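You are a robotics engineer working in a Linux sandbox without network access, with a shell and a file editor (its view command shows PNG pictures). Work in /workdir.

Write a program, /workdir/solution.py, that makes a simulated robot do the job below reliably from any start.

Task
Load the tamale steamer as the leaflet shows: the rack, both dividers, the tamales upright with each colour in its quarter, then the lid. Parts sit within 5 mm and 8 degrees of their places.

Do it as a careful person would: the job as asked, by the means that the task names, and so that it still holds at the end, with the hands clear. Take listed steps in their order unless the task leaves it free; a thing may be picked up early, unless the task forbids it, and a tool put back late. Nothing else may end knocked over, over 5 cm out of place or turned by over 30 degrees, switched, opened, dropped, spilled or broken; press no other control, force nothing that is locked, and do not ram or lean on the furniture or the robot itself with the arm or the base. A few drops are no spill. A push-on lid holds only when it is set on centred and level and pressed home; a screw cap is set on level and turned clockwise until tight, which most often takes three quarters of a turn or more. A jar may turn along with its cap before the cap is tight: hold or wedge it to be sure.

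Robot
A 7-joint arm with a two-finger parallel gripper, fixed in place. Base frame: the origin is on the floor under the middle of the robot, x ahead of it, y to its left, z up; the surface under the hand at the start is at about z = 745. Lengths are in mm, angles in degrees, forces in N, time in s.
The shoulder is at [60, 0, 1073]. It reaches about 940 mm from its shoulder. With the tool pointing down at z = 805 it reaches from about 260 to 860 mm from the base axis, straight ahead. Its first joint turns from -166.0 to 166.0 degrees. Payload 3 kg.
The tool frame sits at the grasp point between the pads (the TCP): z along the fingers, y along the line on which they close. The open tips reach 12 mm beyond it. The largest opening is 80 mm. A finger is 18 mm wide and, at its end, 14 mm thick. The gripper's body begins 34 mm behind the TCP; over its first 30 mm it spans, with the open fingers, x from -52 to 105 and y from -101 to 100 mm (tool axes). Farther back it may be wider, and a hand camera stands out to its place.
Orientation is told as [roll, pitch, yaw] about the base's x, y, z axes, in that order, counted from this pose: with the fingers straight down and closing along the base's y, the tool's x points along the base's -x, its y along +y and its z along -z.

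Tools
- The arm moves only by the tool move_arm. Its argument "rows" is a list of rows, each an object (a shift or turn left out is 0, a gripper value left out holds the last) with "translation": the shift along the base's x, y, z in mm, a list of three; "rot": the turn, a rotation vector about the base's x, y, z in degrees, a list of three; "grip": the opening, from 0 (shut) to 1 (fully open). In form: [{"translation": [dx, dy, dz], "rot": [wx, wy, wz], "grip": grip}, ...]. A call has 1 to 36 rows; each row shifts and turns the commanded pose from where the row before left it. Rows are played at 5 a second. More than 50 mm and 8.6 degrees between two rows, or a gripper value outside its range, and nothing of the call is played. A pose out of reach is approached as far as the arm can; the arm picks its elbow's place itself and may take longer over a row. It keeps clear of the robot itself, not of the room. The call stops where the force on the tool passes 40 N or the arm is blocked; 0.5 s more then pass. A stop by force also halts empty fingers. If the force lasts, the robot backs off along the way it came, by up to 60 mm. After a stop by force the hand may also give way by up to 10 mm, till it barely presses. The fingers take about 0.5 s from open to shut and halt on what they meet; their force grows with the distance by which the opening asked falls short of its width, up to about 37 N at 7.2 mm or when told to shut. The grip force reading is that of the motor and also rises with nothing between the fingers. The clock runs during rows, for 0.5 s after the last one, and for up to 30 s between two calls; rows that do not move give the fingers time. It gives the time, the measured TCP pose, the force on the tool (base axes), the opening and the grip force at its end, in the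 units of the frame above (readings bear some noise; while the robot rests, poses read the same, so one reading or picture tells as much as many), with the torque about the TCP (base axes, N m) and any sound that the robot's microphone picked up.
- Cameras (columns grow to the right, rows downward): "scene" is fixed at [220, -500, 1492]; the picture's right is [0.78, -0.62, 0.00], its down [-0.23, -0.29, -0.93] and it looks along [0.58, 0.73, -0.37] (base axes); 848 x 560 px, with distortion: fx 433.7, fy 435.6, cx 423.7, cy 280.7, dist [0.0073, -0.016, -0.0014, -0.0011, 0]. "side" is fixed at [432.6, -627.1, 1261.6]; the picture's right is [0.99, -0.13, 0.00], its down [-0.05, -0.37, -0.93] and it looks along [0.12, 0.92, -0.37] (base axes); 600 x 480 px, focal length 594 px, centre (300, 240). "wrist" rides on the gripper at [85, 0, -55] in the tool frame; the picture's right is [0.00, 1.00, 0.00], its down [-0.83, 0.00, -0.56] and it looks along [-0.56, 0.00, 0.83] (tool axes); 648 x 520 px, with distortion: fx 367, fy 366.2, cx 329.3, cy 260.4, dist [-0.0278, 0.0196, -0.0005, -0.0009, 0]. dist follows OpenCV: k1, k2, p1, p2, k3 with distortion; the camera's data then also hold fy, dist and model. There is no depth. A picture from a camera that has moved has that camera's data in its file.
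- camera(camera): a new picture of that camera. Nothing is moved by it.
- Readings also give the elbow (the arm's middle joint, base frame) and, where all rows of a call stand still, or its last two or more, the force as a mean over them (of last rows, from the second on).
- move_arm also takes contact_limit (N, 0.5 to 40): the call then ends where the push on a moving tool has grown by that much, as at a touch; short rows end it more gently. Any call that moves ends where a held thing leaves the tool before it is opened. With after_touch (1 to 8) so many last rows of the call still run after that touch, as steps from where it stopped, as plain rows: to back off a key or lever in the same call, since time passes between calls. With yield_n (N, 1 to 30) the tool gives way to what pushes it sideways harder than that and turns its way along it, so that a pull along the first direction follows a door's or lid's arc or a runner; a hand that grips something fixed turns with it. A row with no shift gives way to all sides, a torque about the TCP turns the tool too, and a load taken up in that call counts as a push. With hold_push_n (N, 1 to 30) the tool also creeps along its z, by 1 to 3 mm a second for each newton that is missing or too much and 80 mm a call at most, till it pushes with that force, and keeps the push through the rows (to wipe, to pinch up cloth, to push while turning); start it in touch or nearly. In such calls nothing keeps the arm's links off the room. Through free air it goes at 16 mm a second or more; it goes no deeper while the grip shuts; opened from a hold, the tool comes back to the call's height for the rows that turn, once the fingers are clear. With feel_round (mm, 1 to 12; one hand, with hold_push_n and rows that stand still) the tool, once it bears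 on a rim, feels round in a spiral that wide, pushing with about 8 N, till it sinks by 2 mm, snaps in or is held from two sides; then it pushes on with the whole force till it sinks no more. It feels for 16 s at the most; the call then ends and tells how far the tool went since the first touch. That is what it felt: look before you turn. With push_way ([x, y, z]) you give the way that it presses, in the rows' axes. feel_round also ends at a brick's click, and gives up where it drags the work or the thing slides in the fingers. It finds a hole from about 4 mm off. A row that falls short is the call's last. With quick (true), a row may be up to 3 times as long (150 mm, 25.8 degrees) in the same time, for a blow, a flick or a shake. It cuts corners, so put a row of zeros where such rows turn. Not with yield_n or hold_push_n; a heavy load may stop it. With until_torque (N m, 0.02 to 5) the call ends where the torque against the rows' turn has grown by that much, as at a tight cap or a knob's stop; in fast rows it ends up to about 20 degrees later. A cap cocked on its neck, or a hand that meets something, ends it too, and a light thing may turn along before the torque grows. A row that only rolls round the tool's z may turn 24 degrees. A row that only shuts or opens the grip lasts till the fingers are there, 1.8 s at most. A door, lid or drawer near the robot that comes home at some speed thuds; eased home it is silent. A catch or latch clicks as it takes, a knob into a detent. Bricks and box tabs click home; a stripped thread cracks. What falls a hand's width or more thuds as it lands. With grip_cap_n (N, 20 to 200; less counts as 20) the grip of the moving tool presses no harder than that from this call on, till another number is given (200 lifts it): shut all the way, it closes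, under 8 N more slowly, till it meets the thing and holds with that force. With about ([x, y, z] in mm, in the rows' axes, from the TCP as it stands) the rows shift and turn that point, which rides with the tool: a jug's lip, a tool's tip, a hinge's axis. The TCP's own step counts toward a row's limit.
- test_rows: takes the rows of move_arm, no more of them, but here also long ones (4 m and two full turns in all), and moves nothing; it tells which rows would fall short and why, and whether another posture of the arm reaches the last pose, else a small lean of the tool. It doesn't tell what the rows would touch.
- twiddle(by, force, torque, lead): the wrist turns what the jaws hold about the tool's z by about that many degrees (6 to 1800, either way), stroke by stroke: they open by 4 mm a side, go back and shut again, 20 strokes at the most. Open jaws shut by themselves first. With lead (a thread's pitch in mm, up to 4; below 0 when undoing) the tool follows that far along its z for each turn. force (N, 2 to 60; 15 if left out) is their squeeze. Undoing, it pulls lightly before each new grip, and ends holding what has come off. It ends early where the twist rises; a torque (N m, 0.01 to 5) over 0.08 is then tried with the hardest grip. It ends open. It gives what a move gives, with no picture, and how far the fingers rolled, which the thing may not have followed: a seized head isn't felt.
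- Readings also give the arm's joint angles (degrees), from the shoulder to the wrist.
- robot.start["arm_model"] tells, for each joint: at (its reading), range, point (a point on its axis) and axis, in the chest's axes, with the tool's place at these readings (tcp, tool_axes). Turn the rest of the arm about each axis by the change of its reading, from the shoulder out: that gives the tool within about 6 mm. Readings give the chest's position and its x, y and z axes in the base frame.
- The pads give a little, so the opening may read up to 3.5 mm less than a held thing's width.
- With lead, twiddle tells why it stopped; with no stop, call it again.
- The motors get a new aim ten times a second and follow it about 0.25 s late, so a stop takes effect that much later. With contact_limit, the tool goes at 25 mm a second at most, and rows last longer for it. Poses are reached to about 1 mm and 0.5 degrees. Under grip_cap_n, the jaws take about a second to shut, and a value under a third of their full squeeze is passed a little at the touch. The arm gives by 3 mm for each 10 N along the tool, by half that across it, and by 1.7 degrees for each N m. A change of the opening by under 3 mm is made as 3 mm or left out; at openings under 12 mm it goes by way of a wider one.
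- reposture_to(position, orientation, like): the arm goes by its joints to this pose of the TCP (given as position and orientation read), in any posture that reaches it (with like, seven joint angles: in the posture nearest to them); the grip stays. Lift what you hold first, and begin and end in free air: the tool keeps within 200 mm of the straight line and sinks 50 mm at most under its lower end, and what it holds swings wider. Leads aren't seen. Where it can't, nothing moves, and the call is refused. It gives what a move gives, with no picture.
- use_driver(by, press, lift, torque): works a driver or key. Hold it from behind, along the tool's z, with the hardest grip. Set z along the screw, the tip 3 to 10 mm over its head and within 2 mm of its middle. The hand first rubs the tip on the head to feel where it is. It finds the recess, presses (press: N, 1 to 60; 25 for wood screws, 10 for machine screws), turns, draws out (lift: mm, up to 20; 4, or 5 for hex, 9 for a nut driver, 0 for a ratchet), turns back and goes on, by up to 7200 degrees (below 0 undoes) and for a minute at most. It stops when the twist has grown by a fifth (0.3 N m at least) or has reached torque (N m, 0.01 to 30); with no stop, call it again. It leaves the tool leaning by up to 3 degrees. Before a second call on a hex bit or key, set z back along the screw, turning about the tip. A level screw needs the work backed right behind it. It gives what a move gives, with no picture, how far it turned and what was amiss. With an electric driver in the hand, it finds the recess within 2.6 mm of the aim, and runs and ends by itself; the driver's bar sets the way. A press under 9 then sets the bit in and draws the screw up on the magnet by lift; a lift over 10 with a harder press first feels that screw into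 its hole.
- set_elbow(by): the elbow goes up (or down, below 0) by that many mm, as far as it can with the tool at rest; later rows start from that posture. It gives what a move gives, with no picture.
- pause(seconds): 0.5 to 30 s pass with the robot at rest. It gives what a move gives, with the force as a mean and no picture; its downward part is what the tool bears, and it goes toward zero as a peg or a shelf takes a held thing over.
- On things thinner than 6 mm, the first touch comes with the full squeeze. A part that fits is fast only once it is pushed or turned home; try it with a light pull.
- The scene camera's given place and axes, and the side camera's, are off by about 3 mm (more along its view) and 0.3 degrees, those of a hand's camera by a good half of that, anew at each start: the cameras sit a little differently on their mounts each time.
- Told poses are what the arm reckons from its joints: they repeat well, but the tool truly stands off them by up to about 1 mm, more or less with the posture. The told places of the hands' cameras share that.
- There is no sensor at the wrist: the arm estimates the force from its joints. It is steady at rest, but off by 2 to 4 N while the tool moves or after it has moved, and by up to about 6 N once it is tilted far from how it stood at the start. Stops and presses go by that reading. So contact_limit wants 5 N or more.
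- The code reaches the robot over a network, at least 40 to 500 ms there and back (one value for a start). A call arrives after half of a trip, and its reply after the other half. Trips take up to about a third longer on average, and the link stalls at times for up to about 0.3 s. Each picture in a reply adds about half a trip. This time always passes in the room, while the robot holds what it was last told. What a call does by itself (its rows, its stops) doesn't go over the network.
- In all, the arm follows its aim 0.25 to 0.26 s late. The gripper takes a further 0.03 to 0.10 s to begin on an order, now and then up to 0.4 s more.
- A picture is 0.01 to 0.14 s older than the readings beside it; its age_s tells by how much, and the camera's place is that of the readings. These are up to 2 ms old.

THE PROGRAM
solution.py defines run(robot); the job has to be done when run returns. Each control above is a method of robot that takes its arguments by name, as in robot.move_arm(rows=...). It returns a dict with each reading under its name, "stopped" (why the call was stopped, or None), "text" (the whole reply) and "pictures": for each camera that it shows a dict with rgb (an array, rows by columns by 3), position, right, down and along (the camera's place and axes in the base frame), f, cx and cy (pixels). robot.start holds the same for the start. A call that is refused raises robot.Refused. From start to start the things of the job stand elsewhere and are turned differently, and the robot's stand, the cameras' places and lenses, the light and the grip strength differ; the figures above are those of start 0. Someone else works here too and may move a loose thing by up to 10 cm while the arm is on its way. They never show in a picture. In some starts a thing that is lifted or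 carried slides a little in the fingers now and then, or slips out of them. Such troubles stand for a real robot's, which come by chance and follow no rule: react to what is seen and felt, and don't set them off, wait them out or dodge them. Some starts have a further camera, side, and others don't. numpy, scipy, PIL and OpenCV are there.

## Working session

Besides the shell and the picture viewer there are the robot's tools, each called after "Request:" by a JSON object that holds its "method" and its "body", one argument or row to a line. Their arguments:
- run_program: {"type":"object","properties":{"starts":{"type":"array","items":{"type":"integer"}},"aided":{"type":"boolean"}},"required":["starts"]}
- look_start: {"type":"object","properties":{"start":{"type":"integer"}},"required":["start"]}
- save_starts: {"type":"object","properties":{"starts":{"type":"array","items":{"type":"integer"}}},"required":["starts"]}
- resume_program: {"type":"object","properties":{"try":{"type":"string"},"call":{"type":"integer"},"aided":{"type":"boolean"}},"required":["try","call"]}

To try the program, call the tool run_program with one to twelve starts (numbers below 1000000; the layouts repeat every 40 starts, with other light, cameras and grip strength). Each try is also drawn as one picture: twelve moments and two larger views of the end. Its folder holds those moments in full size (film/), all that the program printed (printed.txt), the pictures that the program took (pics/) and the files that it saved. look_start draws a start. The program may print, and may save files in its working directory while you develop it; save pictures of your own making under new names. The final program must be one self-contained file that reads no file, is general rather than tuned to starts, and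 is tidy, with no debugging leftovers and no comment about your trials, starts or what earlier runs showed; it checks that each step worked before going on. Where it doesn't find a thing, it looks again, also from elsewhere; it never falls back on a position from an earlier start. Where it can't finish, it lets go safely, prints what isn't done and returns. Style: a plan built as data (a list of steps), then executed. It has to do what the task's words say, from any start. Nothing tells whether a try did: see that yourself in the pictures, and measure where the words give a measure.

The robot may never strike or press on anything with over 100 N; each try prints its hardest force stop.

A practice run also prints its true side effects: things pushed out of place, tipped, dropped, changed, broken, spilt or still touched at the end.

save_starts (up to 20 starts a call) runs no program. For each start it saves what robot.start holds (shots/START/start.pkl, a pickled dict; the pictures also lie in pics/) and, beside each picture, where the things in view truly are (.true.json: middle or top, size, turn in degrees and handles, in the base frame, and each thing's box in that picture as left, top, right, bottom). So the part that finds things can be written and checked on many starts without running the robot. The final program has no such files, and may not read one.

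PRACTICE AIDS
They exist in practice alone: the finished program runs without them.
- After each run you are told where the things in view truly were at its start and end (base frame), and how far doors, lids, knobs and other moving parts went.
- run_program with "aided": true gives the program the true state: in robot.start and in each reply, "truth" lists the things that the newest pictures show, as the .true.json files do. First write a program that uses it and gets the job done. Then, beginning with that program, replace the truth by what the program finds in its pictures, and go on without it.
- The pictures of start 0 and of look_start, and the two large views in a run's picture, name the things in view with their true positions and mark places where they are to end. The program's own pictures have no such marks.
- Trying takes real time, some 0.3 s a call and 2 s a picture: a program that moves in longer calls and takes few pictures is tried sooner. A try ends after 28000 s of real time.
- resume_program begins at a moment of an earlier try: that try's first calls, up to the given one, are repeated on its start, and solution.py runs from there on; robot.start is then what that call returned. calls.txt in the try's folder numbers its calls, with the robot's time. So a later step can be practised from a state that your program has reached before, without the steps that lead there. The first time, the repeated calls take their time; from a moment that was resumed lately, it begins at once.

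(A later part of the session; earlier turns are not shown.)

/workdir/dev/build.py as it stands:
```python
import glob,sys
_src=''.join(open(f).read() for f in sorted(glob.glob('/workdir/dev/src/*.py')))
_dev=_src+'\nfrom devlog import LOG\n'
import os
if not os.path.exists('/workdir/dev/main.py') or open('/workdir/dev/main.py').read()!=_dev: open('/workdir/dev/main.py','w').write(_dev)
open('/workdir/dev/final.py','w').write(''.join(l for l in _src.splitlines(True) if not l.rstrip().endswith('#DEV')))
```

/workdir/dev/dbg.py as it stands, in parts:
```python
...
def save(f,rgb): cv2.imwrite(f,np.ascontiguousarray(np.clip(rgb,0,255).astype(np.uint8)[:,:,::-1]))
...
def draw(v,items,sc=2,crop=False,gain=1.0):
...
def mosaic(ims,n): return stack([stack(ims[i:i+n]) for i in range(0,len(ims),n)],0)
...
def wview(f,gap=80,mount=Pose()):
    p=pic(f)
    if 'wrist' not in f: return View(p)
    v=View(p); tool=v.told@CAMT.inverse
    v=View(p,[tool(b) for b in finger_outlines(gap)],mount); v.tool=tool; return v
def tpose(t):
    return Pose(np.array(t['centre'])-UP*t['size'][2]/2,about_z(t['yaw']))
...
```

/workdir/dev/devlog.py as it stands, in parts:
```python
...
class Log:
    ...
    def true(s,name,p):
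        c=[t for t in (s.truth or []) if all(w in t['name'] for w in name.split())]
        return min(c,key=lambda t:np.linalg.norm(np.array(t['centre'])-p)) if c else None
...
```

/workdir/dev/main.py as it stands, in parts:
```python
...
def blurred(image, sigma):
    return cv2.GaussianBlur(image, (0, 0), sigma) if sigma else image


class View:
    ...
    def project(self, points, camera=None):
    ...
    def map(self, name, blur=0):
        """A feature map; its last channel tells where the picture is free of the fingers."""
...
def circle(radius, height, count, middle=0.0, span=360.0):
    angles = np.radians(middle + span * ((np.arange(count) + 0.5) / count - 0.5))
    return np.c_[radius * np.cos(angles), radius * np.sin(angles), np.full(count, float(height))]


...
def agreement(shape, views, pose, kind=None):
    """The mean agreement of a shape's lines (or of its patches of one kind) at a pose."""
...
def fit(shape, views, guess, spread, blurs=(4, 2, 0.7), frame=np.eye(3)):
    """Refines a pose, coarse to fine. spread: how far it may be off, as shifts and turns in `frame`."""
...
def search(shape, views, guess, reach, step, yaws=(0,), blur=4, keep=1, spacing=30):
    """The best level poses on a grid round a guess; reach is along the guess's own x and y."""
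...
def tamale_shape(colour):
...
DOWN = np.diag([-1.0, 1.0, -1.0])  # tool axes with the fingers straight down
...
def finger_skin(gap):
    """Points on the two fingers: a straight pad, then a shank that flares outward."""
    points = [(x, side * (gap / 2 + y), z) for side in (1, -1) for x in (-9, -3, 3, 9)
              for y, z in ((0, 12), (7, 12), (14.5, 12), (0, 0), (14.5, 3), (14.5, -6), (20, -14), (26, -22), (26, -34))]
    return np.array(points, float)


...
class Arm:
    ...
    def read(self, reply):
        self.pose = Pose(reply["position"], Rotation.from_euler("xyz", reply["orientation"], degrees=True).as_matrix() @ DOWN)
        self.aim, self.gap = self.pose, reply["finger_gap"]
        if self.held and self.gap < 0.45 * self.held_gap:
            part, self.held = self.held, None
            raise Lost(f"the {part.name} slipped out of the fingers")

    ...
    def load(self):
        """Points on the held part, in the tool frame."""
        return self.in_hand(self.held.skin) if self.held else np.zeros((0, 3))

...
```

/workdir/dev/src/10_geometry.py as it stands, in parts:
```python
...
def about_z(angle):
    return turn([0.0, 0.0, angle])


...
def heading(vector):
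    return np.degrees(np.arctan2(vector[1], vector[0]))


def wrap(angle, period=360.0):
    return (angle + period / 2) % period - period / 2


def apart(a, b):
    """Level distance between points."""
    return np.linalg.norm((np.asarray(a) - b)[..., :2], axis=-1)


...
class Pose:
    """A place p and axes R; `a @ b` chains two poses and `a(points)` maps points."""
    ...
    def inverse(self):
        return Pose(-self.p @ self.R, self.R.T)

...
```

```bash
cd /workdir; grep -v '  mv' runs/014_start1/log.txt | grep -v world | cut -c1-180; echo ---6;  grep -v '  mv' runs/014_start6/log.txt | grep -v world | grep -E 'SETBACK|STOP|NONE|pot \[|check|==' | cut -c1-150 | sed 's/tilt 0.0 | //; s/ tilt 0 / /' | head -90
```

```text
[0] == find the board
[0] == find the parts
[40] == check the hand camera
[49] mount [-0.7  0.6  4.7] [-0.  0.  0.] 0.63
[49] == put the rack in
[53] pot [402.  375.7 821.5] yaw -41.9 tilt 0.0 | true [0.  0.7 0.5] dyaw 0.1 tilt 0 moved [0. 0. 0.] q 0.79
[54] grip rack load 1.11 [ 0.  0. 75.] 534.50 8.58
[56] hover rack [ 47.1 598.1 786.5] yaw -80.2 tilt 5.1 | true [-1.9  0.1  0.5] dyaw -0.2 tilt 5 moved [-3.1 -1.9 -3.7]
[64] held rack [401.  374.5 941.8] yaw -131.2 tilt 0.2 | true [-1.   0.5  0.8] dyaw -0.2 tilt 0 slid [ 0.9  0.1 -0.1] [-0.1 -0.2 -0.3]
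[64] pot [402.  375.7 821.5] yaw -41.9 tilt 0.0 | true [0.  0.7 0.5] dyaw 0.1 tilt 0 moved [0. 0. 0.] q 0.11
[72] pot [402.  375.6 821.5] yaw -41.9 tilt 0.0 | true [-0.   0.6  0.5] dyaw 0.1 tilt 0 moved [0. 0. 0.] q 0.70
[72] check rack [401.1 375.4 794.9] yaw -132.2 tilt 0.3 | true [-0.9  0.4  0.9] dyaw -0.2 tilt 0 inpot [-0.6 -0.6  4.9] -0.4
[72] == put the lower divider in
[73] grip lower divider load 1.36 [ 0.  0. 81.] 555.73 58.45
[75] hover lower divider [207.2 626.4 799. ] yaw -44.8 tilt 0.0 | true [-1.8  0.4  0. ] dyaw 0.2 tilt 0 moved [0.3 0.6 0. ]
[83] pot [401.3 375.4 821.5] yaw -41.9 tilt 0.0 | true [-0.7  0.4  0.5] dyaw 0.1 tilt 0 moved [-0.7 -0.2  0. ] q 0.47
[83] slot rack [400.7 375.5 794.8] yaw -132.3 tilt 0.2 | true [-1.3  0.5  0.8] dyaw -0.3 tilt 0 inpot [-0.6 -0.2  4.8] -0.4
[92] pot [401.9 375.5 821.5] yaw -42.0 tilt 0.0 | true [-0.1  0.5  0.5] dyaw 0.0 tilt 0 moved [0. 0. 0.] q 0.74
[92] check lower divider [400.8 374.5 827.5] yaw -41.8 tilt 0.0 | true [-0.2  0.5  0.5] dyaw 0.2 tilt 0 inpot [-0.1 -1.5 28.5] 0.1
[92] check rack [401.1 374.6 794.6] yaw -132.1 tilt 0.2 | true [-0.9 -0.4  0.6] dyaw -0.1 tilt 0 inpot [-0.1 -1.1  4.6] -0.1
[92] == put the upper divider in
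[93] grip upper divider load 3.36 [-20.   0.  81.] 608.55 58.95
[95] hover upper divider [242.5 661.8 799. ] yaw -44.9 tilt 0.0 | true [-1.5  0.8  0. ] dyaw 0.1 tilt 0 moved [0.9 0.7 0. ]
[103] pot [402.7 375.7 821.5] yaw -42.0 tilt 0.0 | true [0.7 0.7 0.5] dyaw 0.0 tilt 0 moved [0.8 0.2 0. ] q 0.57
[103] slot rack [400.7 374.7 795.1] yaw -132.1 tilt 0.0 | true [-1.3 -0.3  1.1] dyaw -0.1 tilt 0 inpot [-0.8 -2.1  5.1] -0.2
[112] pot [402.1 375.4 821.5] yaw -41.8 tilt 0.0 | true [0.1 0.4 0.5] dyaw 0.2 tilt 0 moved [0. 0. 0.] q 0.74
[112] check upper divider [401.1 374.1 827.5] yaw -132.9 tilt 0.0 | true [0.1 1.1 0.5] dyaw -0.9 tilt 0 inpot [ 0.2 -1.6 28.5] -1.0
[112] check rack [400.7 374.  794.7] yaw -132.1 tilt 0.2 | true [-0.3 -0.   0.7] dyaw -0.1 tilt 0 inpot [-0.2 -2.1  4.7] -0.2
[112] == stand the first green tamale in
[113] grip green tamale load 1.33 [  0.   0. 100.] 413.20 60.85
[115] hover green tamale [497.4 243.3 803.9] yaw 0.0 tilt 0.0 | true [-0.6  0.3 -0.1] dyaw 31.0 tilt 0 moved [-0.4 -0.6 -0.1]
[121] seat 96.00 0.00 room 4.96 twist 102.35
[123] held green tamale NONE 
[123] SETBACK the green tamale is not seen in the fingers
[129] grip green tamale load 1.03 [  0.   0. 100.] 413.95 60.76
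[132] hover green tamale NONE 
[136] grip green tamale load 1.33 [  0.   0. 100.] 411.94 60.92
[138] hover green tamale NONE 
[142] grip green tamale load 1.33 [  0.   0. 100.] 411.89 60.92
[144] hover green tamale NONE 
[148] grip green tamale load 1.33 [  0.   0. 100.] 411.93 60.90
[150] hover green tamale NONE 
[154] grip green tamale load 1.33 [  0.   0. 100.] 412.17 60.93
[156] hover green tamale NONE 
[159] SETBACK the green tamale was not found in its place
[161] grip green tamale load 1.33 [  0.   0. 100.] 412.03 60.89
[163] hover green tamale NONE 
[167] grip green tamale load 1.33 [  0.   0. 100.] 411.88 60.92
[169] hover green tamale NONE 
[173] grip green tamale load 1.33 [  0.   0. 100.] 412.06 60.93
[175] hover green tamale NONE 
[179] grip green tamale load 1.33 [  0.   0. 100.] 411.86 60.91
[181] hover green tamale NONE 
[185] grip green tamale load 1.33 [  0.   0. 100.] 412.10 60.90
[187] hover green tamale NONE 
[190] SETBACK the green tamale was not found in its place
[191] end real 559.11 cpu 64.87
---6
[0] == find the board
[0] == find the parts
[11] == check the hand camera
[20] == put the rack in
[24] pot [535.  333.6 821.5] yaw -46.0 true [ 1.  -2.4  0.5] dyaw -1.0 moved [0. 0. 0.] q 0.81
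[35] pot [535.  333.6 821.5] yaw -46.0 true [ 1.  -2.4  0.5] dyaw -1.0 moved [0. 0. 0.] q 0.13
[43] pot [534.9 333.6 821.5] yaw -45.8 true [ 0.9 -2.4  0.5] dyaw -0.8 moved [0. 0. 0.] q 0.74
[43] check rack [534.9 333.4 793.8] yaw -45.9 tilt 0.3 | true [ 0.9 -1.6 -0.2] dyaw 0.1 inpot [0.1 0.  3.8] -0.1
[43] == put the lower divider in
[54] pot [534.7 334.2 821.5] yaw -45.8 true [ 0.7 -1.8  0.5] dyaw -0.8 moved [-0.2  0.6  0. ] q 0.66
[54] slot rack [534.8 333.7 793.7] yaw -45.9 tilt 0.3 | true [ 0.8 -1.3 -0.3] dyaw 0.1 inpot [ 0.5 -0.1  3.7] -0.0
[63] pot [534.8 333.5 821.5] yaw -46.1 true [ 0.8 -2.5  0.5] dyaw -1.1 moved [0. 0. 0.] q 0.76
[63] check lower divider [534.6 334.9 827.5] yaw -45.4 true [ 1.6 -1.1  0.5] dyaw 0.6 tilt 2 inpot [-1.1  0.8 28.5] 0.7
[63] check rack [533.9 332.7 793.7] yaw -45.7 tilt 0.2 | true [ 0.9 -2.3 -0.3] dyaw 0.3 inpot [-0.  -1.1  3.7] 0.4
[63] == put the upper divider in
[74] pot [535.1 333.7 821.5] yaw -46.1 true [ 1.1 -2.3  0.5] dyaw -1.1 moved [0.4 0.3 0. ] q 0.75
[74] slot rack [534.1 332.7 793.9] yaw -45.8 tilt 0.2 | true [ 1.1 -2.3 -0.1] dyaw 0.2 inpot [ 0.2 -1.4  3.9] 0.3
[83] pot [535.  333.5 821.5] yaw -46.1 true [ 1.  -2.5  0.5] dyaw -1.1 moved [0. 0. 0.] q 0.77
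[83] check upper divider [535.6 333.4 827.5] yaw -136.0 true [ 0.6 -1.6  0.5] dyaw -0.0 inpot [ 0.4  0.3 28.5] 0.0
[83] check rack [534.8 332.2 793.8] yaw -45.9 tilt 0.3 | true [ 0.8 -1.8 -0.2] dyaw 0.1 inpot [ 1.  -0.9  3.8] 0.2
[83] == stand the first green tamale in
[94] pot [534.7 333.5 821.5] yaw -46.1 true [ 0.7 -2.5  0.5] dyaw -1.1 moved [-0.3 -0.   0. ] q 0.67
[102] pot [534.7 333.8 821.5] yaw -46.1 true [ 0.7 -2.2  0.5] dyaw -1.1 moved [-0.1  0.3  0. ] q 0.76
[102] check green tamale [589.2 311.4 832.5] yaw -46.1 true [ 1.2 -2.6  0.5] dyaw 20.9 inpot [54.  23.7 28.5] 0.0
[102] == stand the second green tamale in
[113] pot [535.2 333.3 821.5] yaw -46.1 true [ 1.2 -2.7  0.5] dyaw -1.1 moved [ 0.5 -0.4  0. ] q 0.61
[121] pot [535.  333.3 821.5] yaw -46.1 true [ 1.  -2.7  0.5] dyaw -1.1 moved [-0.1 -0.   0. ] q 0.77
[121] check green tamale [589.7 311.4 832.5] yaw -46.1 true [ 1.7 -2.6  0.5] dyaw 20.9 inpot [53.7 24.1 28.5] 0.0
[121] check green tamale [590.7 355.5 832.5] yaw -46.1 true [ 0.7 -2.5  0.5] dyaw 13.9 inpot [22.7 55.5 28.5] 0.0
[121] == stand the first red tamale in
[132] pot [535.2 333.2 821.5] yaw -46.1 true [ 1.2 -2.8  0.5] dyaw -1.1 moved [ 0.2 -0.1  0. ] q 0.67
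[140] pot [535.4 333.2 821.5] yaw -46.1 true [ 1.4 -2.8  0.5] dyaw -1.1 moved [ 0.2 -0.   0. ] q 0.76
[140] check green tamale [591.4 356.1 832.5] yaw -46.1 true [ 1.4 -1.9  0.5] dyaw 13.9 inpot [22.4 56.3 28.5] 0.0
[140] check red tamale [559.  388.4 832.5] yaw -46.1 true [ 1.  -2.6  0.5] dyaw 2.9 inpot [-23.4  55.3  28.5] 0.0
[140] == stand the second red tamale in
[168] pot [535.7 333.7 821.5] yaw -46.1 true [ 1.7 -2.3  0.5] dyaw -1.1 moved [0.3 0.5 0. ] q 0.53
[176] pot [535.5 333.9 821.5] yaw -46.1 true [ 1.5 -2.1  0.5] dyaw -1.1 moved [-0.2  0.2  0. ] q 0.64
[176] check red tamale [514.3 389.5 832.5] yaw -46.1 true [ 1.3 -1.5  0.5] dyaw 2.9 inpot [-54.7  23.4  28.5] 0.0
[176] check red tamale [558.7 389.2 832.5] yaw -46.1 true [ 0.7 -1.8  0.5] dyaw 2.9 inpot [-23.7  55.1  28.5] 0.0
[176] == stand the first pink tamale in
[187] pot [535.4 334.8 821.5] yaw -46.1 true [ 1.4 -1.2  0.5] dyaw -1.1 moved [-0.1  0.9  0. ] q 0.66
[195] pot [535.5 334.2 821.5] yaw -46.1 true [ 1.5 -1.8  0.5] dyaw -1.1 moved [ 0.1 -0.5  0. ] q 0.79
[195] check red tamale [514.2 389.7 832.5] yaw -46.1 true [ 1.2 -1.3  0.5] dyaw 2.9 inpot [-54.7  23.3  28.5] 0.0
[195] check pink tamale [479.8 357.2 832.5] yaw -46.1 true [ 0.8 -1.8  0.5] dyaw 34.9 inpot [-55.2 -24.1  28.5] 0.0
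[195] == stand the second pink tamale in
[206] pot [534.6 333.7 821.5] yaw -46.1 true [ 0.6 -2.3  0.5] dyaw -1.1 moved [-0.9 -0.5  0. ] q 0.58
[214] pot [534.8 334.  821.5] yaw -46.1 true [ 0.8 -2.   0.5] dyaw -1.1 moved [0.2 0.3 0. ] q 0.67
[214] check pink tamale [479.5 356.7 832.5] yaw -46.1 true [ 0.5 -2.3  0.5] dyaw 34.9 inpot [-54.7 -24.1  28.5] 0.0
[214] check pink tamale [478.7 312.2 832.5] yaw -46.1 true [ 1.7 -1.8  0.5] dyaw -37.1 inpot [-23.3 -55.5  28.5] 0.0
[214] == stand the first yellow tamale in
[225] pot [534.5 334.  821.5] yaw -46.1 true [ 0.5 -2.   0.5] dyaw -1.1 moved [-0.3 -0.   0. ] q 0.57
[233] pot [534.6 333.9 821.5] yaw -46.1 true [ 0.6 -2.1  0.5] dyaw -1.1 moved [ 0.1 -0.1  0. ] q 0.64
[233] check pink tamale [477.9 311.7 832.5] yaw -46.1 true [ 0.9 -2.3  0.5] dyaw -37.1 inpot [-23.3 -56.2  28.5] 0.0
[233] check yellow tamale [515.5 277.3 832.5] yaw -46.1 true [ 0.5 -1.7  0.5] dyaw -29.1 inpot [ 27.5 -53.1  28.5] 0.0
[233] == stand the second yellow tamale in
[244] pot [534.6 333.6 821.5] yaw -46.1 true [ 0.6 -2.4  0.5] dyaw -1.1 moved [ 0.  -0.3  0. ] q 0.64
[252] pot [534.2 331.9 821.5] yaw -46.1 true [ 1.2 -2.1  0.5] dyaw -0.1 moved [-0.4 -1.7  0. ] q 0.70
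[252] check green tamale [589.2 310.1 832.5] yaw -46.1 true [ 1.2 -1.9  0.5] dyaw 21.9 inpot [53.8 24.4 28.5] -0.0
[252] check yellow tamale [514.8 275.6 832.5] yaw -46.1 true [ 0.8 -2.4  0.5] dyaw -28.1 inpot [ 27.  -53.   28.5] 0.0
[252] check yellow tamale [555.1 275.6 832.5] yaw -46.1 true [ 1.1 -1.4  0.5] dyaw 40.9 inpot [ 55.1 -24.1  28.5] 0.0
[252] == put the lid on
[255] pot [534.4 331.7 821.5] yaw -47.0 true [ 1.4 -2.3  0.5] dyaw -1.0 moved [0. 0. 0.] q 0.71
[266] pot [534.4 331.7 821.5] yaw -47.0 true [ 1.4 -2.3  0.5] dyaw -1.0 moved [0. 0. 0.] q 0.35
[271] SETBACK something is in the way, 4 mm above the goal
[280] pot [534.7 331.6 821.5] yaw -47.1 true [ 1.7 -2.4  0.5] dyaw -1.1 moved [0. 0. 0.] q 0.71
[291] pot [534.7 331.6 821.5] yaw -47.1 true [ 1.7 -2.4  0.5] dyaw -1.1 moved [0. 0. 0.] q 0.33
[296] SETBACK something is in the way, 4 mm above the goal
[305] pot [534.7 331.8 821.5] yaw -46.9 true [ 1.7 -2.2  0.5] dyaw -0.9 moved [0. 0. 0.] q 0.70
[316] pot [534.7 331.8 821.5] yaw -46.9 true [ 1.7 -2.2  0.5] dyaw -0.9 moved [0. 0. 0.] q 0.32
[321] SETBACK something is in the way, 3 mm above the goal
```

```bash
cd /workdir; sed -n '/second red/,/first pink/p' runs/014_start6/log.txt | cut -c1-170 | head -24; sed -n '/first yellow/,/put the lid/p' runs/014_start6/log.txt | grep -E 'seat|STOP|grip.: 35|contact' | cut -c1-170;  sed -n '/put the lid/,$p' runs/014_start6/log.txt | head -22 | cut -c1-170
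cat >> dev/dbg.py <<'E'
def rpics(run):
    run=run if run.startswith('/') else '/workdir/runs/'+run
    P=pickle.load(open(run+'/pics.pkl','rb')); F=[f for f in sorted(glob.glob(run+'/pics/*.png')) if '/000_' not in f]
    for p,f in zip(P,F): p['file']=f
    return {p['n']:p for p in P[:len(F)]}
def rview(p): return wview(p['file'],p['gap'],Pose(*p['mount']))
def shape_of(name):
    w=name.split()
    return {'rack':rack_shape,'pot':pot_shape,'lid':lid_shape,'divider':divider_shape}.get(w[-1]) or tamale_shape(w[0])
def show(items,out='/workdir/dev/m1.png',n=2,sc=1.2,marks=True):
    ims=[]
    for run,k in items:
        p=rpics(run)[k]; v=rview(p)
        it=[(shape_of(f['name']),Pose(*(f['pose'] or f['guess']))) for f in p.get('fits',[]) if (f['pose'] or f['guess'])] if marks else []
        im=draw(v,it,sc); cv2.putText(im,f'{run} {k}',(5,18),0,0.55,(255,255,0),2); ims.append(im)
    while len(ims)%n: ims.append(ims[0]*0)
    save(out,mosaic(ims,n))
E
cd dev; python3 -c "
from dbg import *
show([('014_start1',123),('014_start1',132),('014_start21',160),('014_start6',266)])"
```

```text
[140] == stand the second red tamale in
[141] grip red tamale stand 5.41 [ 0.  0. 80.] 676.43 40.30
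[142]   mv [506.  694.9 900. ] err [ 0.7 -0.1  0. ] 0.34 F [-1.   0.3  5.1] gap 80.00   
[143] hover red tamale [504.8 693.  794.2] yaw 0.0 tilt 0.0 | true [ 1.8 -1.  -0.8] dyaw 3.0 tilt 0 moved [-0.5 -1.9 -0.8]
[144]   mv [505.7 695.1 900.1] err [-0.3  0.2  0.1] 0.00 F [-0.8  0.2  5.1] gap 52.00 {'grip': 52}  
[145]   mv [505.  693.  858.5] err [ 0.2 -0.  -0.7] 0.23 F [-2.4 -1.2  2.2] gap 52.00   
[146]   mv [504.3 692.9 824. ] err [-0.5 -0.1 -0.2] 0.27 F [ 0.7 -1.8  2.1] gap 52.00 {'contact_limit': 7.0}  
[147]   mv [504.8 692.8 824.2] err [ 0.5 -0.1  0.2] 0.47 F [ 0.5 -1.4  2.3] gap 35.80 {'grip': 0}  
[148]   mv [505.  693.1 854.4] err [0.2 0.3 0.2] 0.00 F [-1.3 -1.2  0.1] gap 35.80   
[150]   mv [273.5 522.7 866.7] err [-0.  -0.6  2.7] 0.28 F [ 0.4 -0.7  2.2] gap 35.80   
[151]   mv [273.7 523.6 864. ] err [0.2 0.3 0. ] 0.30 F [0.7 0.  2.8] gap 35.80   
[152] held red tamale [273.2 525.3 835.1] yaw -0.3 tilt 0.7 | true [ 1.2  0.3 -0.9] dyaw 2.7 tilt 0 slid [-2.   0.5 -0.2] [0.  0.7 0. ]
[153]   mv [273.6 521.2 853.1] err [-0.4 -0.   0.2] 0.32 F [-0.9  0.   2.3] gap 35.80   
[154]   mv [273.9 520.9 832.7] err [-0.1 -0.3  7.8] 0.36 F [-0.6 -1.8  4.3] gap 35.80 {'contact_limit': 7.0} STOP stopped in row 6: the force on the tool changed by as mu
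[155]   mv [274.  521.  832.6] err [ 0.1  0.1 -0.1] 0.14 F [-0.4 -1.1  2.9] gap 59.80 {'grip': 60}  
[156]   mv [274.5 520.5 892.3] err [ 0.5 -0.5 -0.3] 0.00 F [0.7 0.6 1.6] gap 59.80   
[157] grip red tamale load 1.06 [  0.   0. 100.] 477.33 22.20
[158]   mv [273.6 523.2 928.3] err [ 0.1 -0.1 -0.7] 0.30 F [0. 1. 1.] gap 59.80   
[159]   mv [273.7 523.1 929. ] err [ 0.1 -0.1  0.7] 0.30 F [-0.4 -0.3  2.9] gap 79.80 {'grip': 80.0}  
[160] hover red tamale [273.6 521.6 802.8] yaw 0.0 tilt 0.0 | true [ 0.6 -1.4 -1.2] dyaw 3.0 tilt 0 moved [ 0.1 -1.7 -1.2]
[161]   mv [273.7 523.2 929. ] err [0.  0.1 0. ] 0.00 F [-0.4 -0.2  2.8] gap 51.80 {'grip': 52}  
[162]   mv [273.7 521.6 887.9] err [0.1 0.  0.1] 0.30 F [ 1.2 -1.   2.4] gap 51.80   
[163]   mv [273.7 522.  853. ] err [0.1 0.4 0.2] 0.30 F [0.3 0.1 2.2] gap 51.80 {'contact_limit': 7.0}  
[164]   mv [273.9 521.9 852.5] err [ 0.2 -0.1 -0.5] 0.30 F [ 0.5 -0.5  0.7] gap 30.90 {'grip': 0}  
[220]   mv [548.  133.8 853. ] err [-0.2  0.4 -0.3] 0.22 F [ 0.5 -1.6  1.7] gap 52.00 {'contact_limit': 7.0}  
[223] seat 84.00 0.00 room 4.87 twist 51.30
[226] seat 87.00 0.00 room 5.20 twist 53.92
[228]   mv [512.2 279.6 884.8] err [ 0.3 -0.1  8.7] 0.34 F [-0.5 -1.   2.5] gap 29.10 {'contact_limit': 7.0} STOP stopped in row 23: the force on the tool changed by as m
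[229]   mv [512.3 279.5 884.9] err [ 0.1 -0.1  0.1] 0.10 F [ 0.4 -0.8  2. ] gap 35.00 {'grip': 35.0}  
[239]   mv [637.1  39.9 853.9] err [0.  0.3 0.3] 0.50 F [1.3 0.5 2.3] gap 52.00 {'contact_limit': 7.0}  
[242] seat 120.00 1.30 room 1.36 twist 104.86
[245] seat 117.00 1.30 room 1.32 twist 102.35
[247]   mv [556.7 275.3 884.8] err [1.1 0.1 7.5] 0.27 F [-0.1  1.6  3.6] gap 30.10 {'contact_limit': 7.0} STOP stopped in row 23: the force on the tool changed by as much
[248]   mv [556.7 275.2 884.9] err [ 0.  -0.1  0.1] 0.00 F [-0.4  0.6  3.2] gap 35.00 {'grip': 35.0}  
[252] == put the lid on
[254]   mv [ 560.   351.3 1037.9] err [ 0.4 -0.   0.3] 0.24 F [1.4 0.4 1.5] gap 79.70   
[255] pot [534.4 331.7 821.5] yaw -47.0 tilt 0.0 | true [ 1.4 -2.3  0.5] dyaw -1.0 tilt 0 moved [0. 0. 0.] q 0.71
[256] grip lid load 1.65 [ 0.  0. 43.] 629.77 -7.60
[257]   mv [766.7 103.  876.6] err [ 0.2  0.1 -0.5] 0.20 F [ 0.6 -0.8  3.3] gap 79.70   
[258] hover lid [765.2 103.5 779.6] yaw -44.6 tilt 0.7 | true [ 1.2 -2.5  2.6] dyaw 0.4 tilt 0 moved [-0.8  0.  -3.1]
[259]   mv [766.7 103.1 876.8] err [0.  0.1 0.2] 0.00 F [ 0.8 -0.7  3.2] gap 51.70 {'grip': 52}  
[260]   mv [764.7 103.1 834.5] err [-0.3 -0.4  0.4] 0.15 F [-0.1  1.3  1.5] gap 51.70   
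[261]   mv [764.6 104.2 799.3] err [-0.4  0.7  0.2] 0.15 F [0.6 0.1 3. ] gap 51.70 {'contact_limit': 7.0}  
[262]   mv [764.5 104.4 799.5] err [-0.1  0.2  0.2] 0.14 F [0.1 0.9 2.5] gap 31.00 {'grip': 0}  
[263]   mv [764.3 104.4 829.6] err [-0.2  0.   0.1] 0.00 F [-1.9  0.  -1.8] gap 31.00   
[265]   mv [534.4 331.4 949. ] err [ 0.  -0.3  0. ] 0.35 F [ 0.2 -1.2 -0.8] gap 31.00   
[266] held lid [534.8 330.1 930.9] yaw -16.7 tilt 0.6 | true [ 1.8 -1.9  2.9] dyaw 0.3 tilt 1 slid [ 0.1 -1.2 -1.4] [ 0.2  0.3 -0. ]
[266] pot [534.4 331.7 821.5] yaw -47.0 tilt 0.0 | true [ 1.4 -2.3  0.5] dyaw -1.0 tilt 0 moved [0. 0. 0.] q 0.35
[267]   mv [533.8 332.9 937.1] err [-0.1  0.1 -0. ] 0.32 F [-0.7  0.5  0.1] gap 31.00   
[268]   mv [534.3 332.8 927. ] err [ 0.4 -0.   9.9] 0.22 F [-0.9  1.2  0.1] gap 31.00 {'contact_limit': 7.0} STOP stopped in row 4: the force on the tool changed by as mu
[269]   mv [534.4 332.2 934.9] err [ 0.1 -0.6 -0.1] 0.14 F [-0.3  1.6 -1.2] gap 31.00   
[270]   mv [533.5 333.5 926.9] err [-0.4  0.7  9.8] 0.27 F [-0.2  2.1  0.1] gap 31.00 {'contact_limit': 7.0} STOP stopped in row 4: the force on the tool changed by as mu
[271]   mv [533.5 332.5 934.6] err [ 0.  -1.  -0.3] 0.14 F [ 0.   0.  -3.7] gap 31.00   
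[271] SETBACK something is in the way, 4 mm above the goal
[272]   mv [534.1 331.6 974.7] err [ 0.6 -0.9  0.1] 0.10 F [-1.5  0.  -2.6] gap 31.00   
[273]   mv [765.  104.6 842.3] err [-0.1 -0.2 -0.4] 0.47 F [ 0.6 -1.1 -0.6] gap 31.00   
```

View /workdir/dev/m1.png

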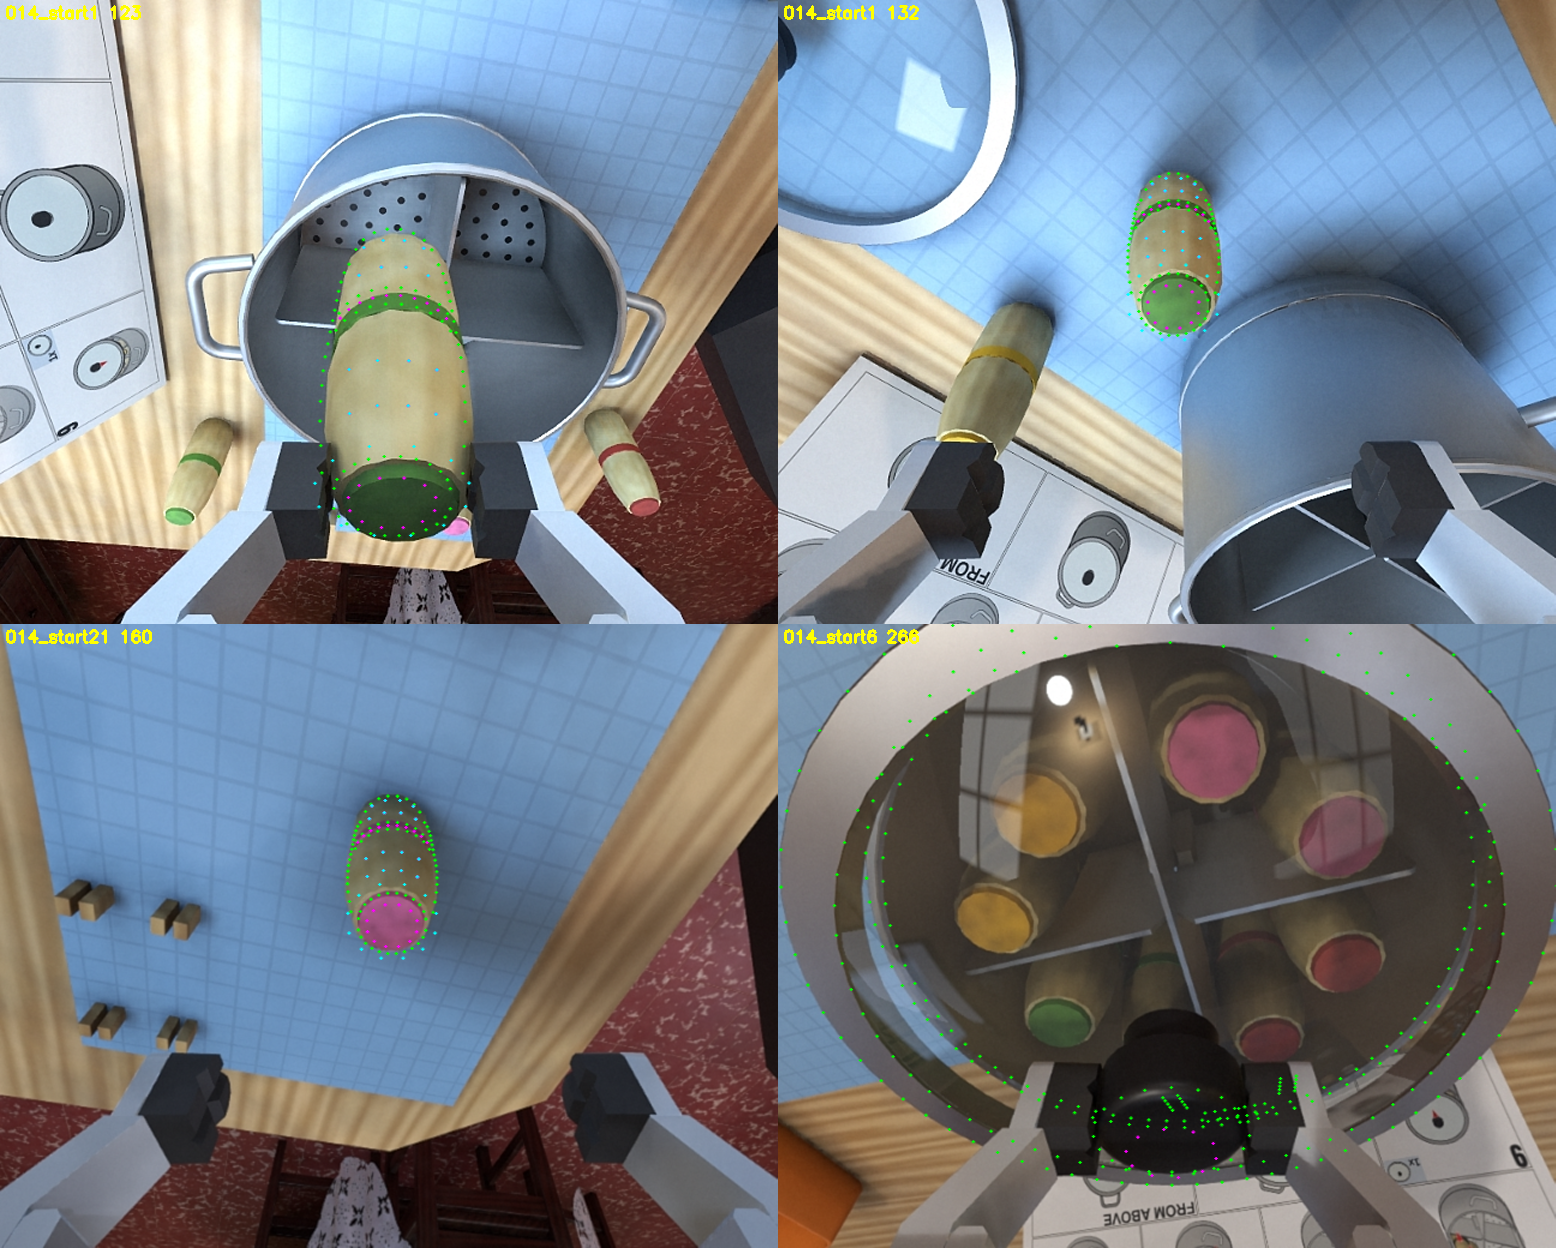

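```bash
cd /workdir/dev; cat > place_stats.py <<'E'
from dbg import *
import re
np.set_printoptions(precision=1)
for run in sys.argv[1:]:
    P=rpics(run); L=open('/workdir/runs/'+run+'/log.txt').read().splitlines()
    ns=sorted(P)
    for n,n2 in zip(ns,ns[1:]):
        p=P[n]
        if not(p['held'] and 'tamale' in p['held'] and any(f['tag']=='pot' for f in p.get('fits',[]))): continue
        tool=Pose(*p['tool']); g=lambda q,w,at:min([t for t in q['truth'] if w in t['name']],key=lambda t:apart(t['centre'],at))
        t=g(p,p['held'],tool.p); pot=g(p,'pot',tool.p); pot=Pose(pot['centre'],about_z(wrap(pot['yaw']-heading(pot['centre'])+90,180)+heading(pot['centre'])-90))
        mv=[l for l in L if re.match(r'\[(\d+)\]',l) and n<int(l[1:l.index(']')])<n2 and 'contact' in l]
        if not mv: continue
        end=np.array(re.search(r'mv \[(.*?)\]',mv[-1]).group(1).split(),float)
        t2=g(P[n2],p['held'],end); loc=pot.inverse(t2['centre']); a=np.abs(loc[:2]); ideal=np.sign(loc[:2])*((55,24) if a[0]>a[1] else (24,55))
        y=pot.R.T@tool.R[:,1]
        f=Pose(pot.inverse(end),pot.R.T@tool.R)(finger_skin(35)); f=f[f[:,2]<f[:,2].min()+4]
        over=any((f[i*len(f)//2:(i+1)*len(f)//2,k]*np.sign(ideal[k])).min()<1 for i in (0,1) for k in (0,1))
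        print(run,n,p['held'][:3],ideal,'close-radial %4.0f'%wrap(heading(y)-heading(ideal),180),'lean %.1f'%Pose(R=tool.R@DOWN).tilt,'over',int(over),'gap',p['gap'],'tcp-top %.1f'%(tool.p[2]-t['centre'][2]-50),'endz',end[2],'foot-deck %.1f'%(end[2]-(tool.p[2]-t['centre'][2])-832.5),'STOP' in mv[-1],'err',loc[:2]-ideal,'tilt',t2['tilt'])
E
python3 place_stats.py 014_start21 014_start0 014_start3 014_start4 014_start6
```

```text
014_start21 92 gre [55. 24.] close-radial  -73 lean 0.1 over 1 gap 30.1 tcp-top -2.2 endz 884.0 foot-deck 3.7 True err [ 0.9 -2.1] tilt 0
014_start21 111 gre [24. 55.] close-radial  -68 lean 1.3 over 1 gap 29.9 tcp-top -1.7 endz 883.9 foot-deck 3.1 True err [-0.7 -2. ] tilt 0
014_start21 130 red [-24.  55.] close-radial  -76 lean 0.4 over 1 gap 29.7 tcp-top -0.6 endz 883.9 foot-deck 2.0 True err [2.8 0.2] tilt 0
014_start21 149 red [-55.  24.] close-radial  -74 lean 0.3 over 1 gap 30.6 tcp-top -2.1 endz 883.9 foot-deck 3.5 True err [2.  0.7] tilt 0
014_start21 174 pin [-55. -24.] close-radial  -73 lean 0.2 over 1 gap 29.2 tcp-top -0.4 endz 885.1 foot-deck 3.0 True err [-2.3  0.7] tilt 0
014_start21 193 pin [-24. -55.] close-radial  -68 lean 1.5 over 1 gap 29.2 tcp-top -0.9 endz 884.8 foot-deck 3.2 True err [-2.2 -0.9] tilt 0
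014_start21 212 yel [ 24. -55.] close-radial  -76 lean 0.4 over 1 gap 30.4 tcp-top -1.7 endz 884.2 foot-deck 3.4 True err [-1.4 -1.6] tilt 0
014_start21 231 yel [ 55. -24.] close-radial  -65 lean 2.4 over 1 gap 28.1 tcp-top 1.3 endz 884.4 foot-deck 0.6 True err [ 0.2 -2.9] tilt 0
014_start0 106 gre [55. 24.] close-radial   72 lean 0.0 over 1 gap 29.9 tcp-top -2.2 endz 884.1 foot-deck 3.8 True err [1.1 1. ] tilt 0
014_start0 125 gre [24. 55.] close-radial  -70 lean 0.2 over 1 gap 29.7 tcp-top -1.1 endz 884.3 foot-deck 2.9 True err [-0.9 -0.8] tilt 0
014_start0 144 red [-24.  55.] close-radial  -73 lean 0.4 over 1 gap 30.6 tcp-top -1.7 endz 884.3 foot-deck 3.5 True err [1.8 1.2] tilt 0
014_start0 163 red [-55.  24.] close-radial  -70 lean 0.3 over 1 gap 30.6 tcp-top -2.4 endz 884.0 foot-deck 3.9 True err [1.5 1.2] tilt 0
014_start0 182 pin [-55. -24.] close-radial  -75 lean 0.1 over 1 gap 29.9 tcp-top -0.4 endz 884.2 foot-deck 2.1 True err [0.9 2.5] tilt 0
014_start0 201 pin [-24. -55.] close-radial  -67 lean 1.0 over 1 gap 29.3 tcp-top -0.6 endz 884.2 foot-deck 2.3 True err [-0.5 -0.6] tilt 0
014_start3 92 gre [55. 24.] close-radial  -75 lean 0.5 over 1 gap 26.6 tcp-top 5.3 endz 887.5 foot-deck -0.3 True err [-1.3 -1.4] tilt 0
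014_start4 94 gre [55. 24.] close-radial  -76 lean 0.2 over 1 gap 30.4 tcp-top -1.4 endz 884.0 foot-deck 2.9 True err [ 2.3 -3.5] tilt 0
014_start6 94 gre [55. 24.] close-radial   74 lean 0.0 over 1 gap 30.9 tcp-top -1.9 endz 884.2 foot-deck 3.6 True err [-1.3 -1.4] tilt 0
014_start6 113 gre [24. 55.] close-radial  -71 lean 0.2 over 1 gap 30.1 tcp-top -0.5 endz 885.2 foot-deck 3.2 True err [0.  0.2] tilt 0
014_start6 132 red [-24.  55.] close-radial  -73 lean 0.3 over 1 gap 30.2 tcp-top -2.3 endz 884.7 foot-deck 4.5 True err [2.1 0.9] tilt 0
014_start6 168 red [-55.  24.] close-radial  -68 lean 1.1 over 1 gap 30.9 tcp-top -2.1 endz 885.0 foot-deck 4.6 True err [1.3 0. ] tilt 0
014_start6 187 pin [-55. -24.] close-radial  -73 lean 0.3 over 1 gap 29.4 tcp-top 0.0 endz 885.3 foot-deck 2.8 True err [-0.2  1.4] tilt 0
014_start6 206 pin [-24. -55.] close-radial  -68 lean 1.6 over 1 gap 30.2 tcp-top -0.6 endz 885.3 foot-deck 3.4 True err [-0.7 -0.9] tilt 0
014_start6 225 yel [ 24. -55.] close-radial  -75 lean 0.1 over 1 gap 30.4 tcp-top -0.8 endz 884.8 foot-deck 3.1 True err [2.9 1.3] tilt 0
014_start6 244 yel [ 55. -24.] close-radial  -68 lean 1.2 over 1 gap 30.1 tcp-top -0.8 endz 884.8 foot-deck 3.1 True err [ 0.9 -3.6] tilt 0
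```

```bash
cd /workdir/dev
cat > colours.py <<'E'
from dbg import *
import os
def samples(v,T,tag,out):
    for t in T:
        if 'frozen' not in t['name'] or t['tilt']>3 or t['centre'][2]>810: continue
        c=t['name'].split()[1]; g=tpose(t)
        u=v.project(g(np.array([[0,0,0],[0,0,100.]])))
        if u.min()<15 or u[:,0].max()>630 or u[:,1].max()>505: continue
        sh=lambda eye:[f for f in tamale_shape(c)(eye) if isinstance(f,Lines)]
        g=fit(sh,[v],g,(1.5,1.5,0,0,0,0),(2,0.7))
        if agreement(sh,[v],g)<0.5: continue
        eye=g.inverse(v.camera.p); fa=heading(eye)
        def col(P):
            u=v.project(g(P))[None].astype(np.float32)
            if cv2.remap(v.open,u[...,0],u[...,1],cv2.INTER_LINEAR).min()<1: return np.full(3,np.nan)
            return np.median(cv2.remap(blurred(v.rgb,0.6),u[...,0],u[...,1],cv2.INTER_LINEAR)[0],0)
        steep=np.degrees(np.arctan2(eye[2]-50,np.hypot(*eye[:2])))
        out.append(dict(tag=tag,c=c,cap=col(circle(6,100,8)),band=col(circle(18.5,49.8,8,fa,100)),husk=col(np.r_[circle(19,66,4,fa,90),circle(17.5,80,4,fa,90)]),low=col(circle(19,34,6,fa,90)),steep=steep,d=np.linalg.norm(eye),
          board=np.median(v.rgb[v.map('blue')[...,0]>0.5],0)))
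out=[]
for s in sorted(int(x) for x in os.listdir('/workdir/shots')):
    f=f'/workdir/shots/{s}/pics/000_wrist'
    samples(wview(f),json.load(open(f+'.true.json'))['things'],f's{s}',out)
for run in sys.argv[1:]:
    for n,p in list(rpics(run).items())[:60]:
        if p['cam']=='wrist' and p['truth'] and not p['held']: samples(rview(p),p['truth'],f'{run}:{n}',out)
pickle.dump(out,open('colours.pkl','wb')); print(len(out))
E
time python3 colours.py 014_start{21,0,1,3,4,6} 2>&1 | tail -3
cat > colplot.py <<'E'
import pickle,numpy as np,cv2
D=pickle.load(open('/workdir/dev/colours.pkl','rb'))
ch=lambda c:np.log((c[[0,2]]+4)/(c[1]+4))
C={'green':(0,160,0),'red':(0,0,220),'pink':(220,0,220),'yellow':(0,190,220)}
def plot(pts,title):
    im=np.full((760,520,3),255,np.uint8); P=lambda x:(int(180+x[0]*200),int(230-x[1]*200))
    for k in np.arange(-3,2,0.25):
        cv2.line(im,P((k,-3)),P((k,2)),(0,0,0) if k==0 else (225,225,225)); cv2.line(im,P((-3,k)),P((3,k)),(0,0,0) if k==0 else (225,225,225))
    for x,c,m in pts:
        if np.isfinite(x).all(): cv2.circle(im,P(x),2 if m else 3,c,-1 if m else 1)
    cv2.putText(im,title,(5,18),0,0.55,(0,0,0),1); return im
a=plot([(ch(d['cap']),C[d['c']],1) for d in D]+[(ch(d['band']),C[d['c']],0) for d in D if d['steep']<68]+[(ch(d['husk']),(90,90,90),1) for d in D if d['steep']<72]+[(ch(d['board']),(255,120,0),1) for d in D],'abs (grid .25)')
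b=plot([(ch(d['cap'])-ch(d['husk']),C[d['c']],1) for d in D if d['steep']<72]+[(ch(d['band'])-ch(d['husk']),C[d['c']],0) for d in D if d['steep']<68]+[(ch(d['low'])-ch(d['husk']),(90,90,90),1) for d in D if d['steep']<62],'rel husk')
w=lambda d:ch(d['board'])-np.array([-.23,.23])
c=plot([(ch(d['cap'])-w(d),C[d['c']],1) for d in D]+[(ch(d['band'])-w(d),C[d['c']],0) for d in D if d['steep']<68]+[(ch(d['husk'])-w(d),(90,90,90),1) for d in D if d['steep']<72],'rel board')
cv2.imwrite('/workdir/dev/m1.png',np.hstack([a,b,c]))
E
python3 colplot.py
```

```text
531
real	1m12.610s
user	1m8.323s
sys	0m4.113s
```

View /workdir/dev/m1.png

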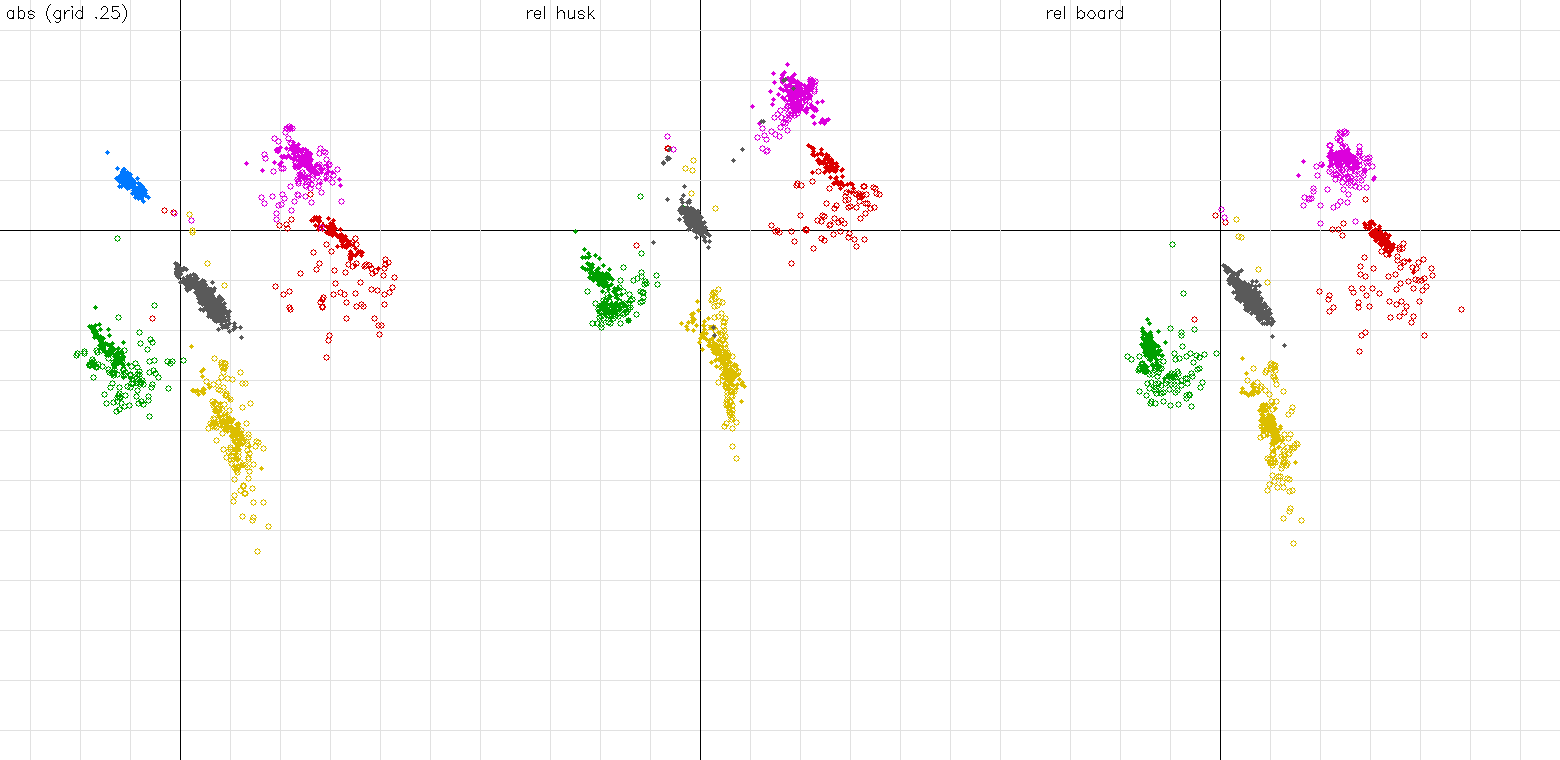

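```bash
cd /workdir/dev; grep NONE ../runs/014_start*/log.txt | grep world | cut -c1-150; cat > t3.py <<'E'
from dbg import *
for run,n in [('014_start1',123),('014_start1',132),('014_start1',138),('014_start21',160)]:
    p=rpics(run)[n]; v=rview(p); f=p['fits'][0]; g=Pose(*f['guess']); c=f['name'].split()[0]; sh=tamale_shape(c)
    g=fit(sh,[v],g,(2.5,2.5,1.5,0,0,0))
    print(run,n,[round(agreement(sh,[v],g,k),2) for k in (None,c,'husk')])
E
python3 t3.py
```

```text
../runs/014_start0/log.txt:[11] world red tamale NONE
../runs/014_start1/log.txt:[9] world green tamale NONE
../runs/014_start1/log.txt:[9] world red tamale NONE
../runs/014_start1/log.txt:[9] world pink tamale NONE
../runs/014_start1/log.txt:[9] world yellow tamale NONE
../runs/014_start1/log.txt:[9] world yellow tamale NONE
../runs/014_start1/log.txt:[23] world red tamale NONE
014_start1 123 [np.float64(0.72), np.float32(1.0), np.float32(0.27)]
014_start1 132 [np.float64(0.85), np.float32(1.0), np.float32(0.47)]
014_start1 138 [np.float64(0.88), np.float32(0.99), np.float32(0.46)]
014_start21 160 [np.float64(0.61), np.float32(0.97), np.float32(0.27)]
```

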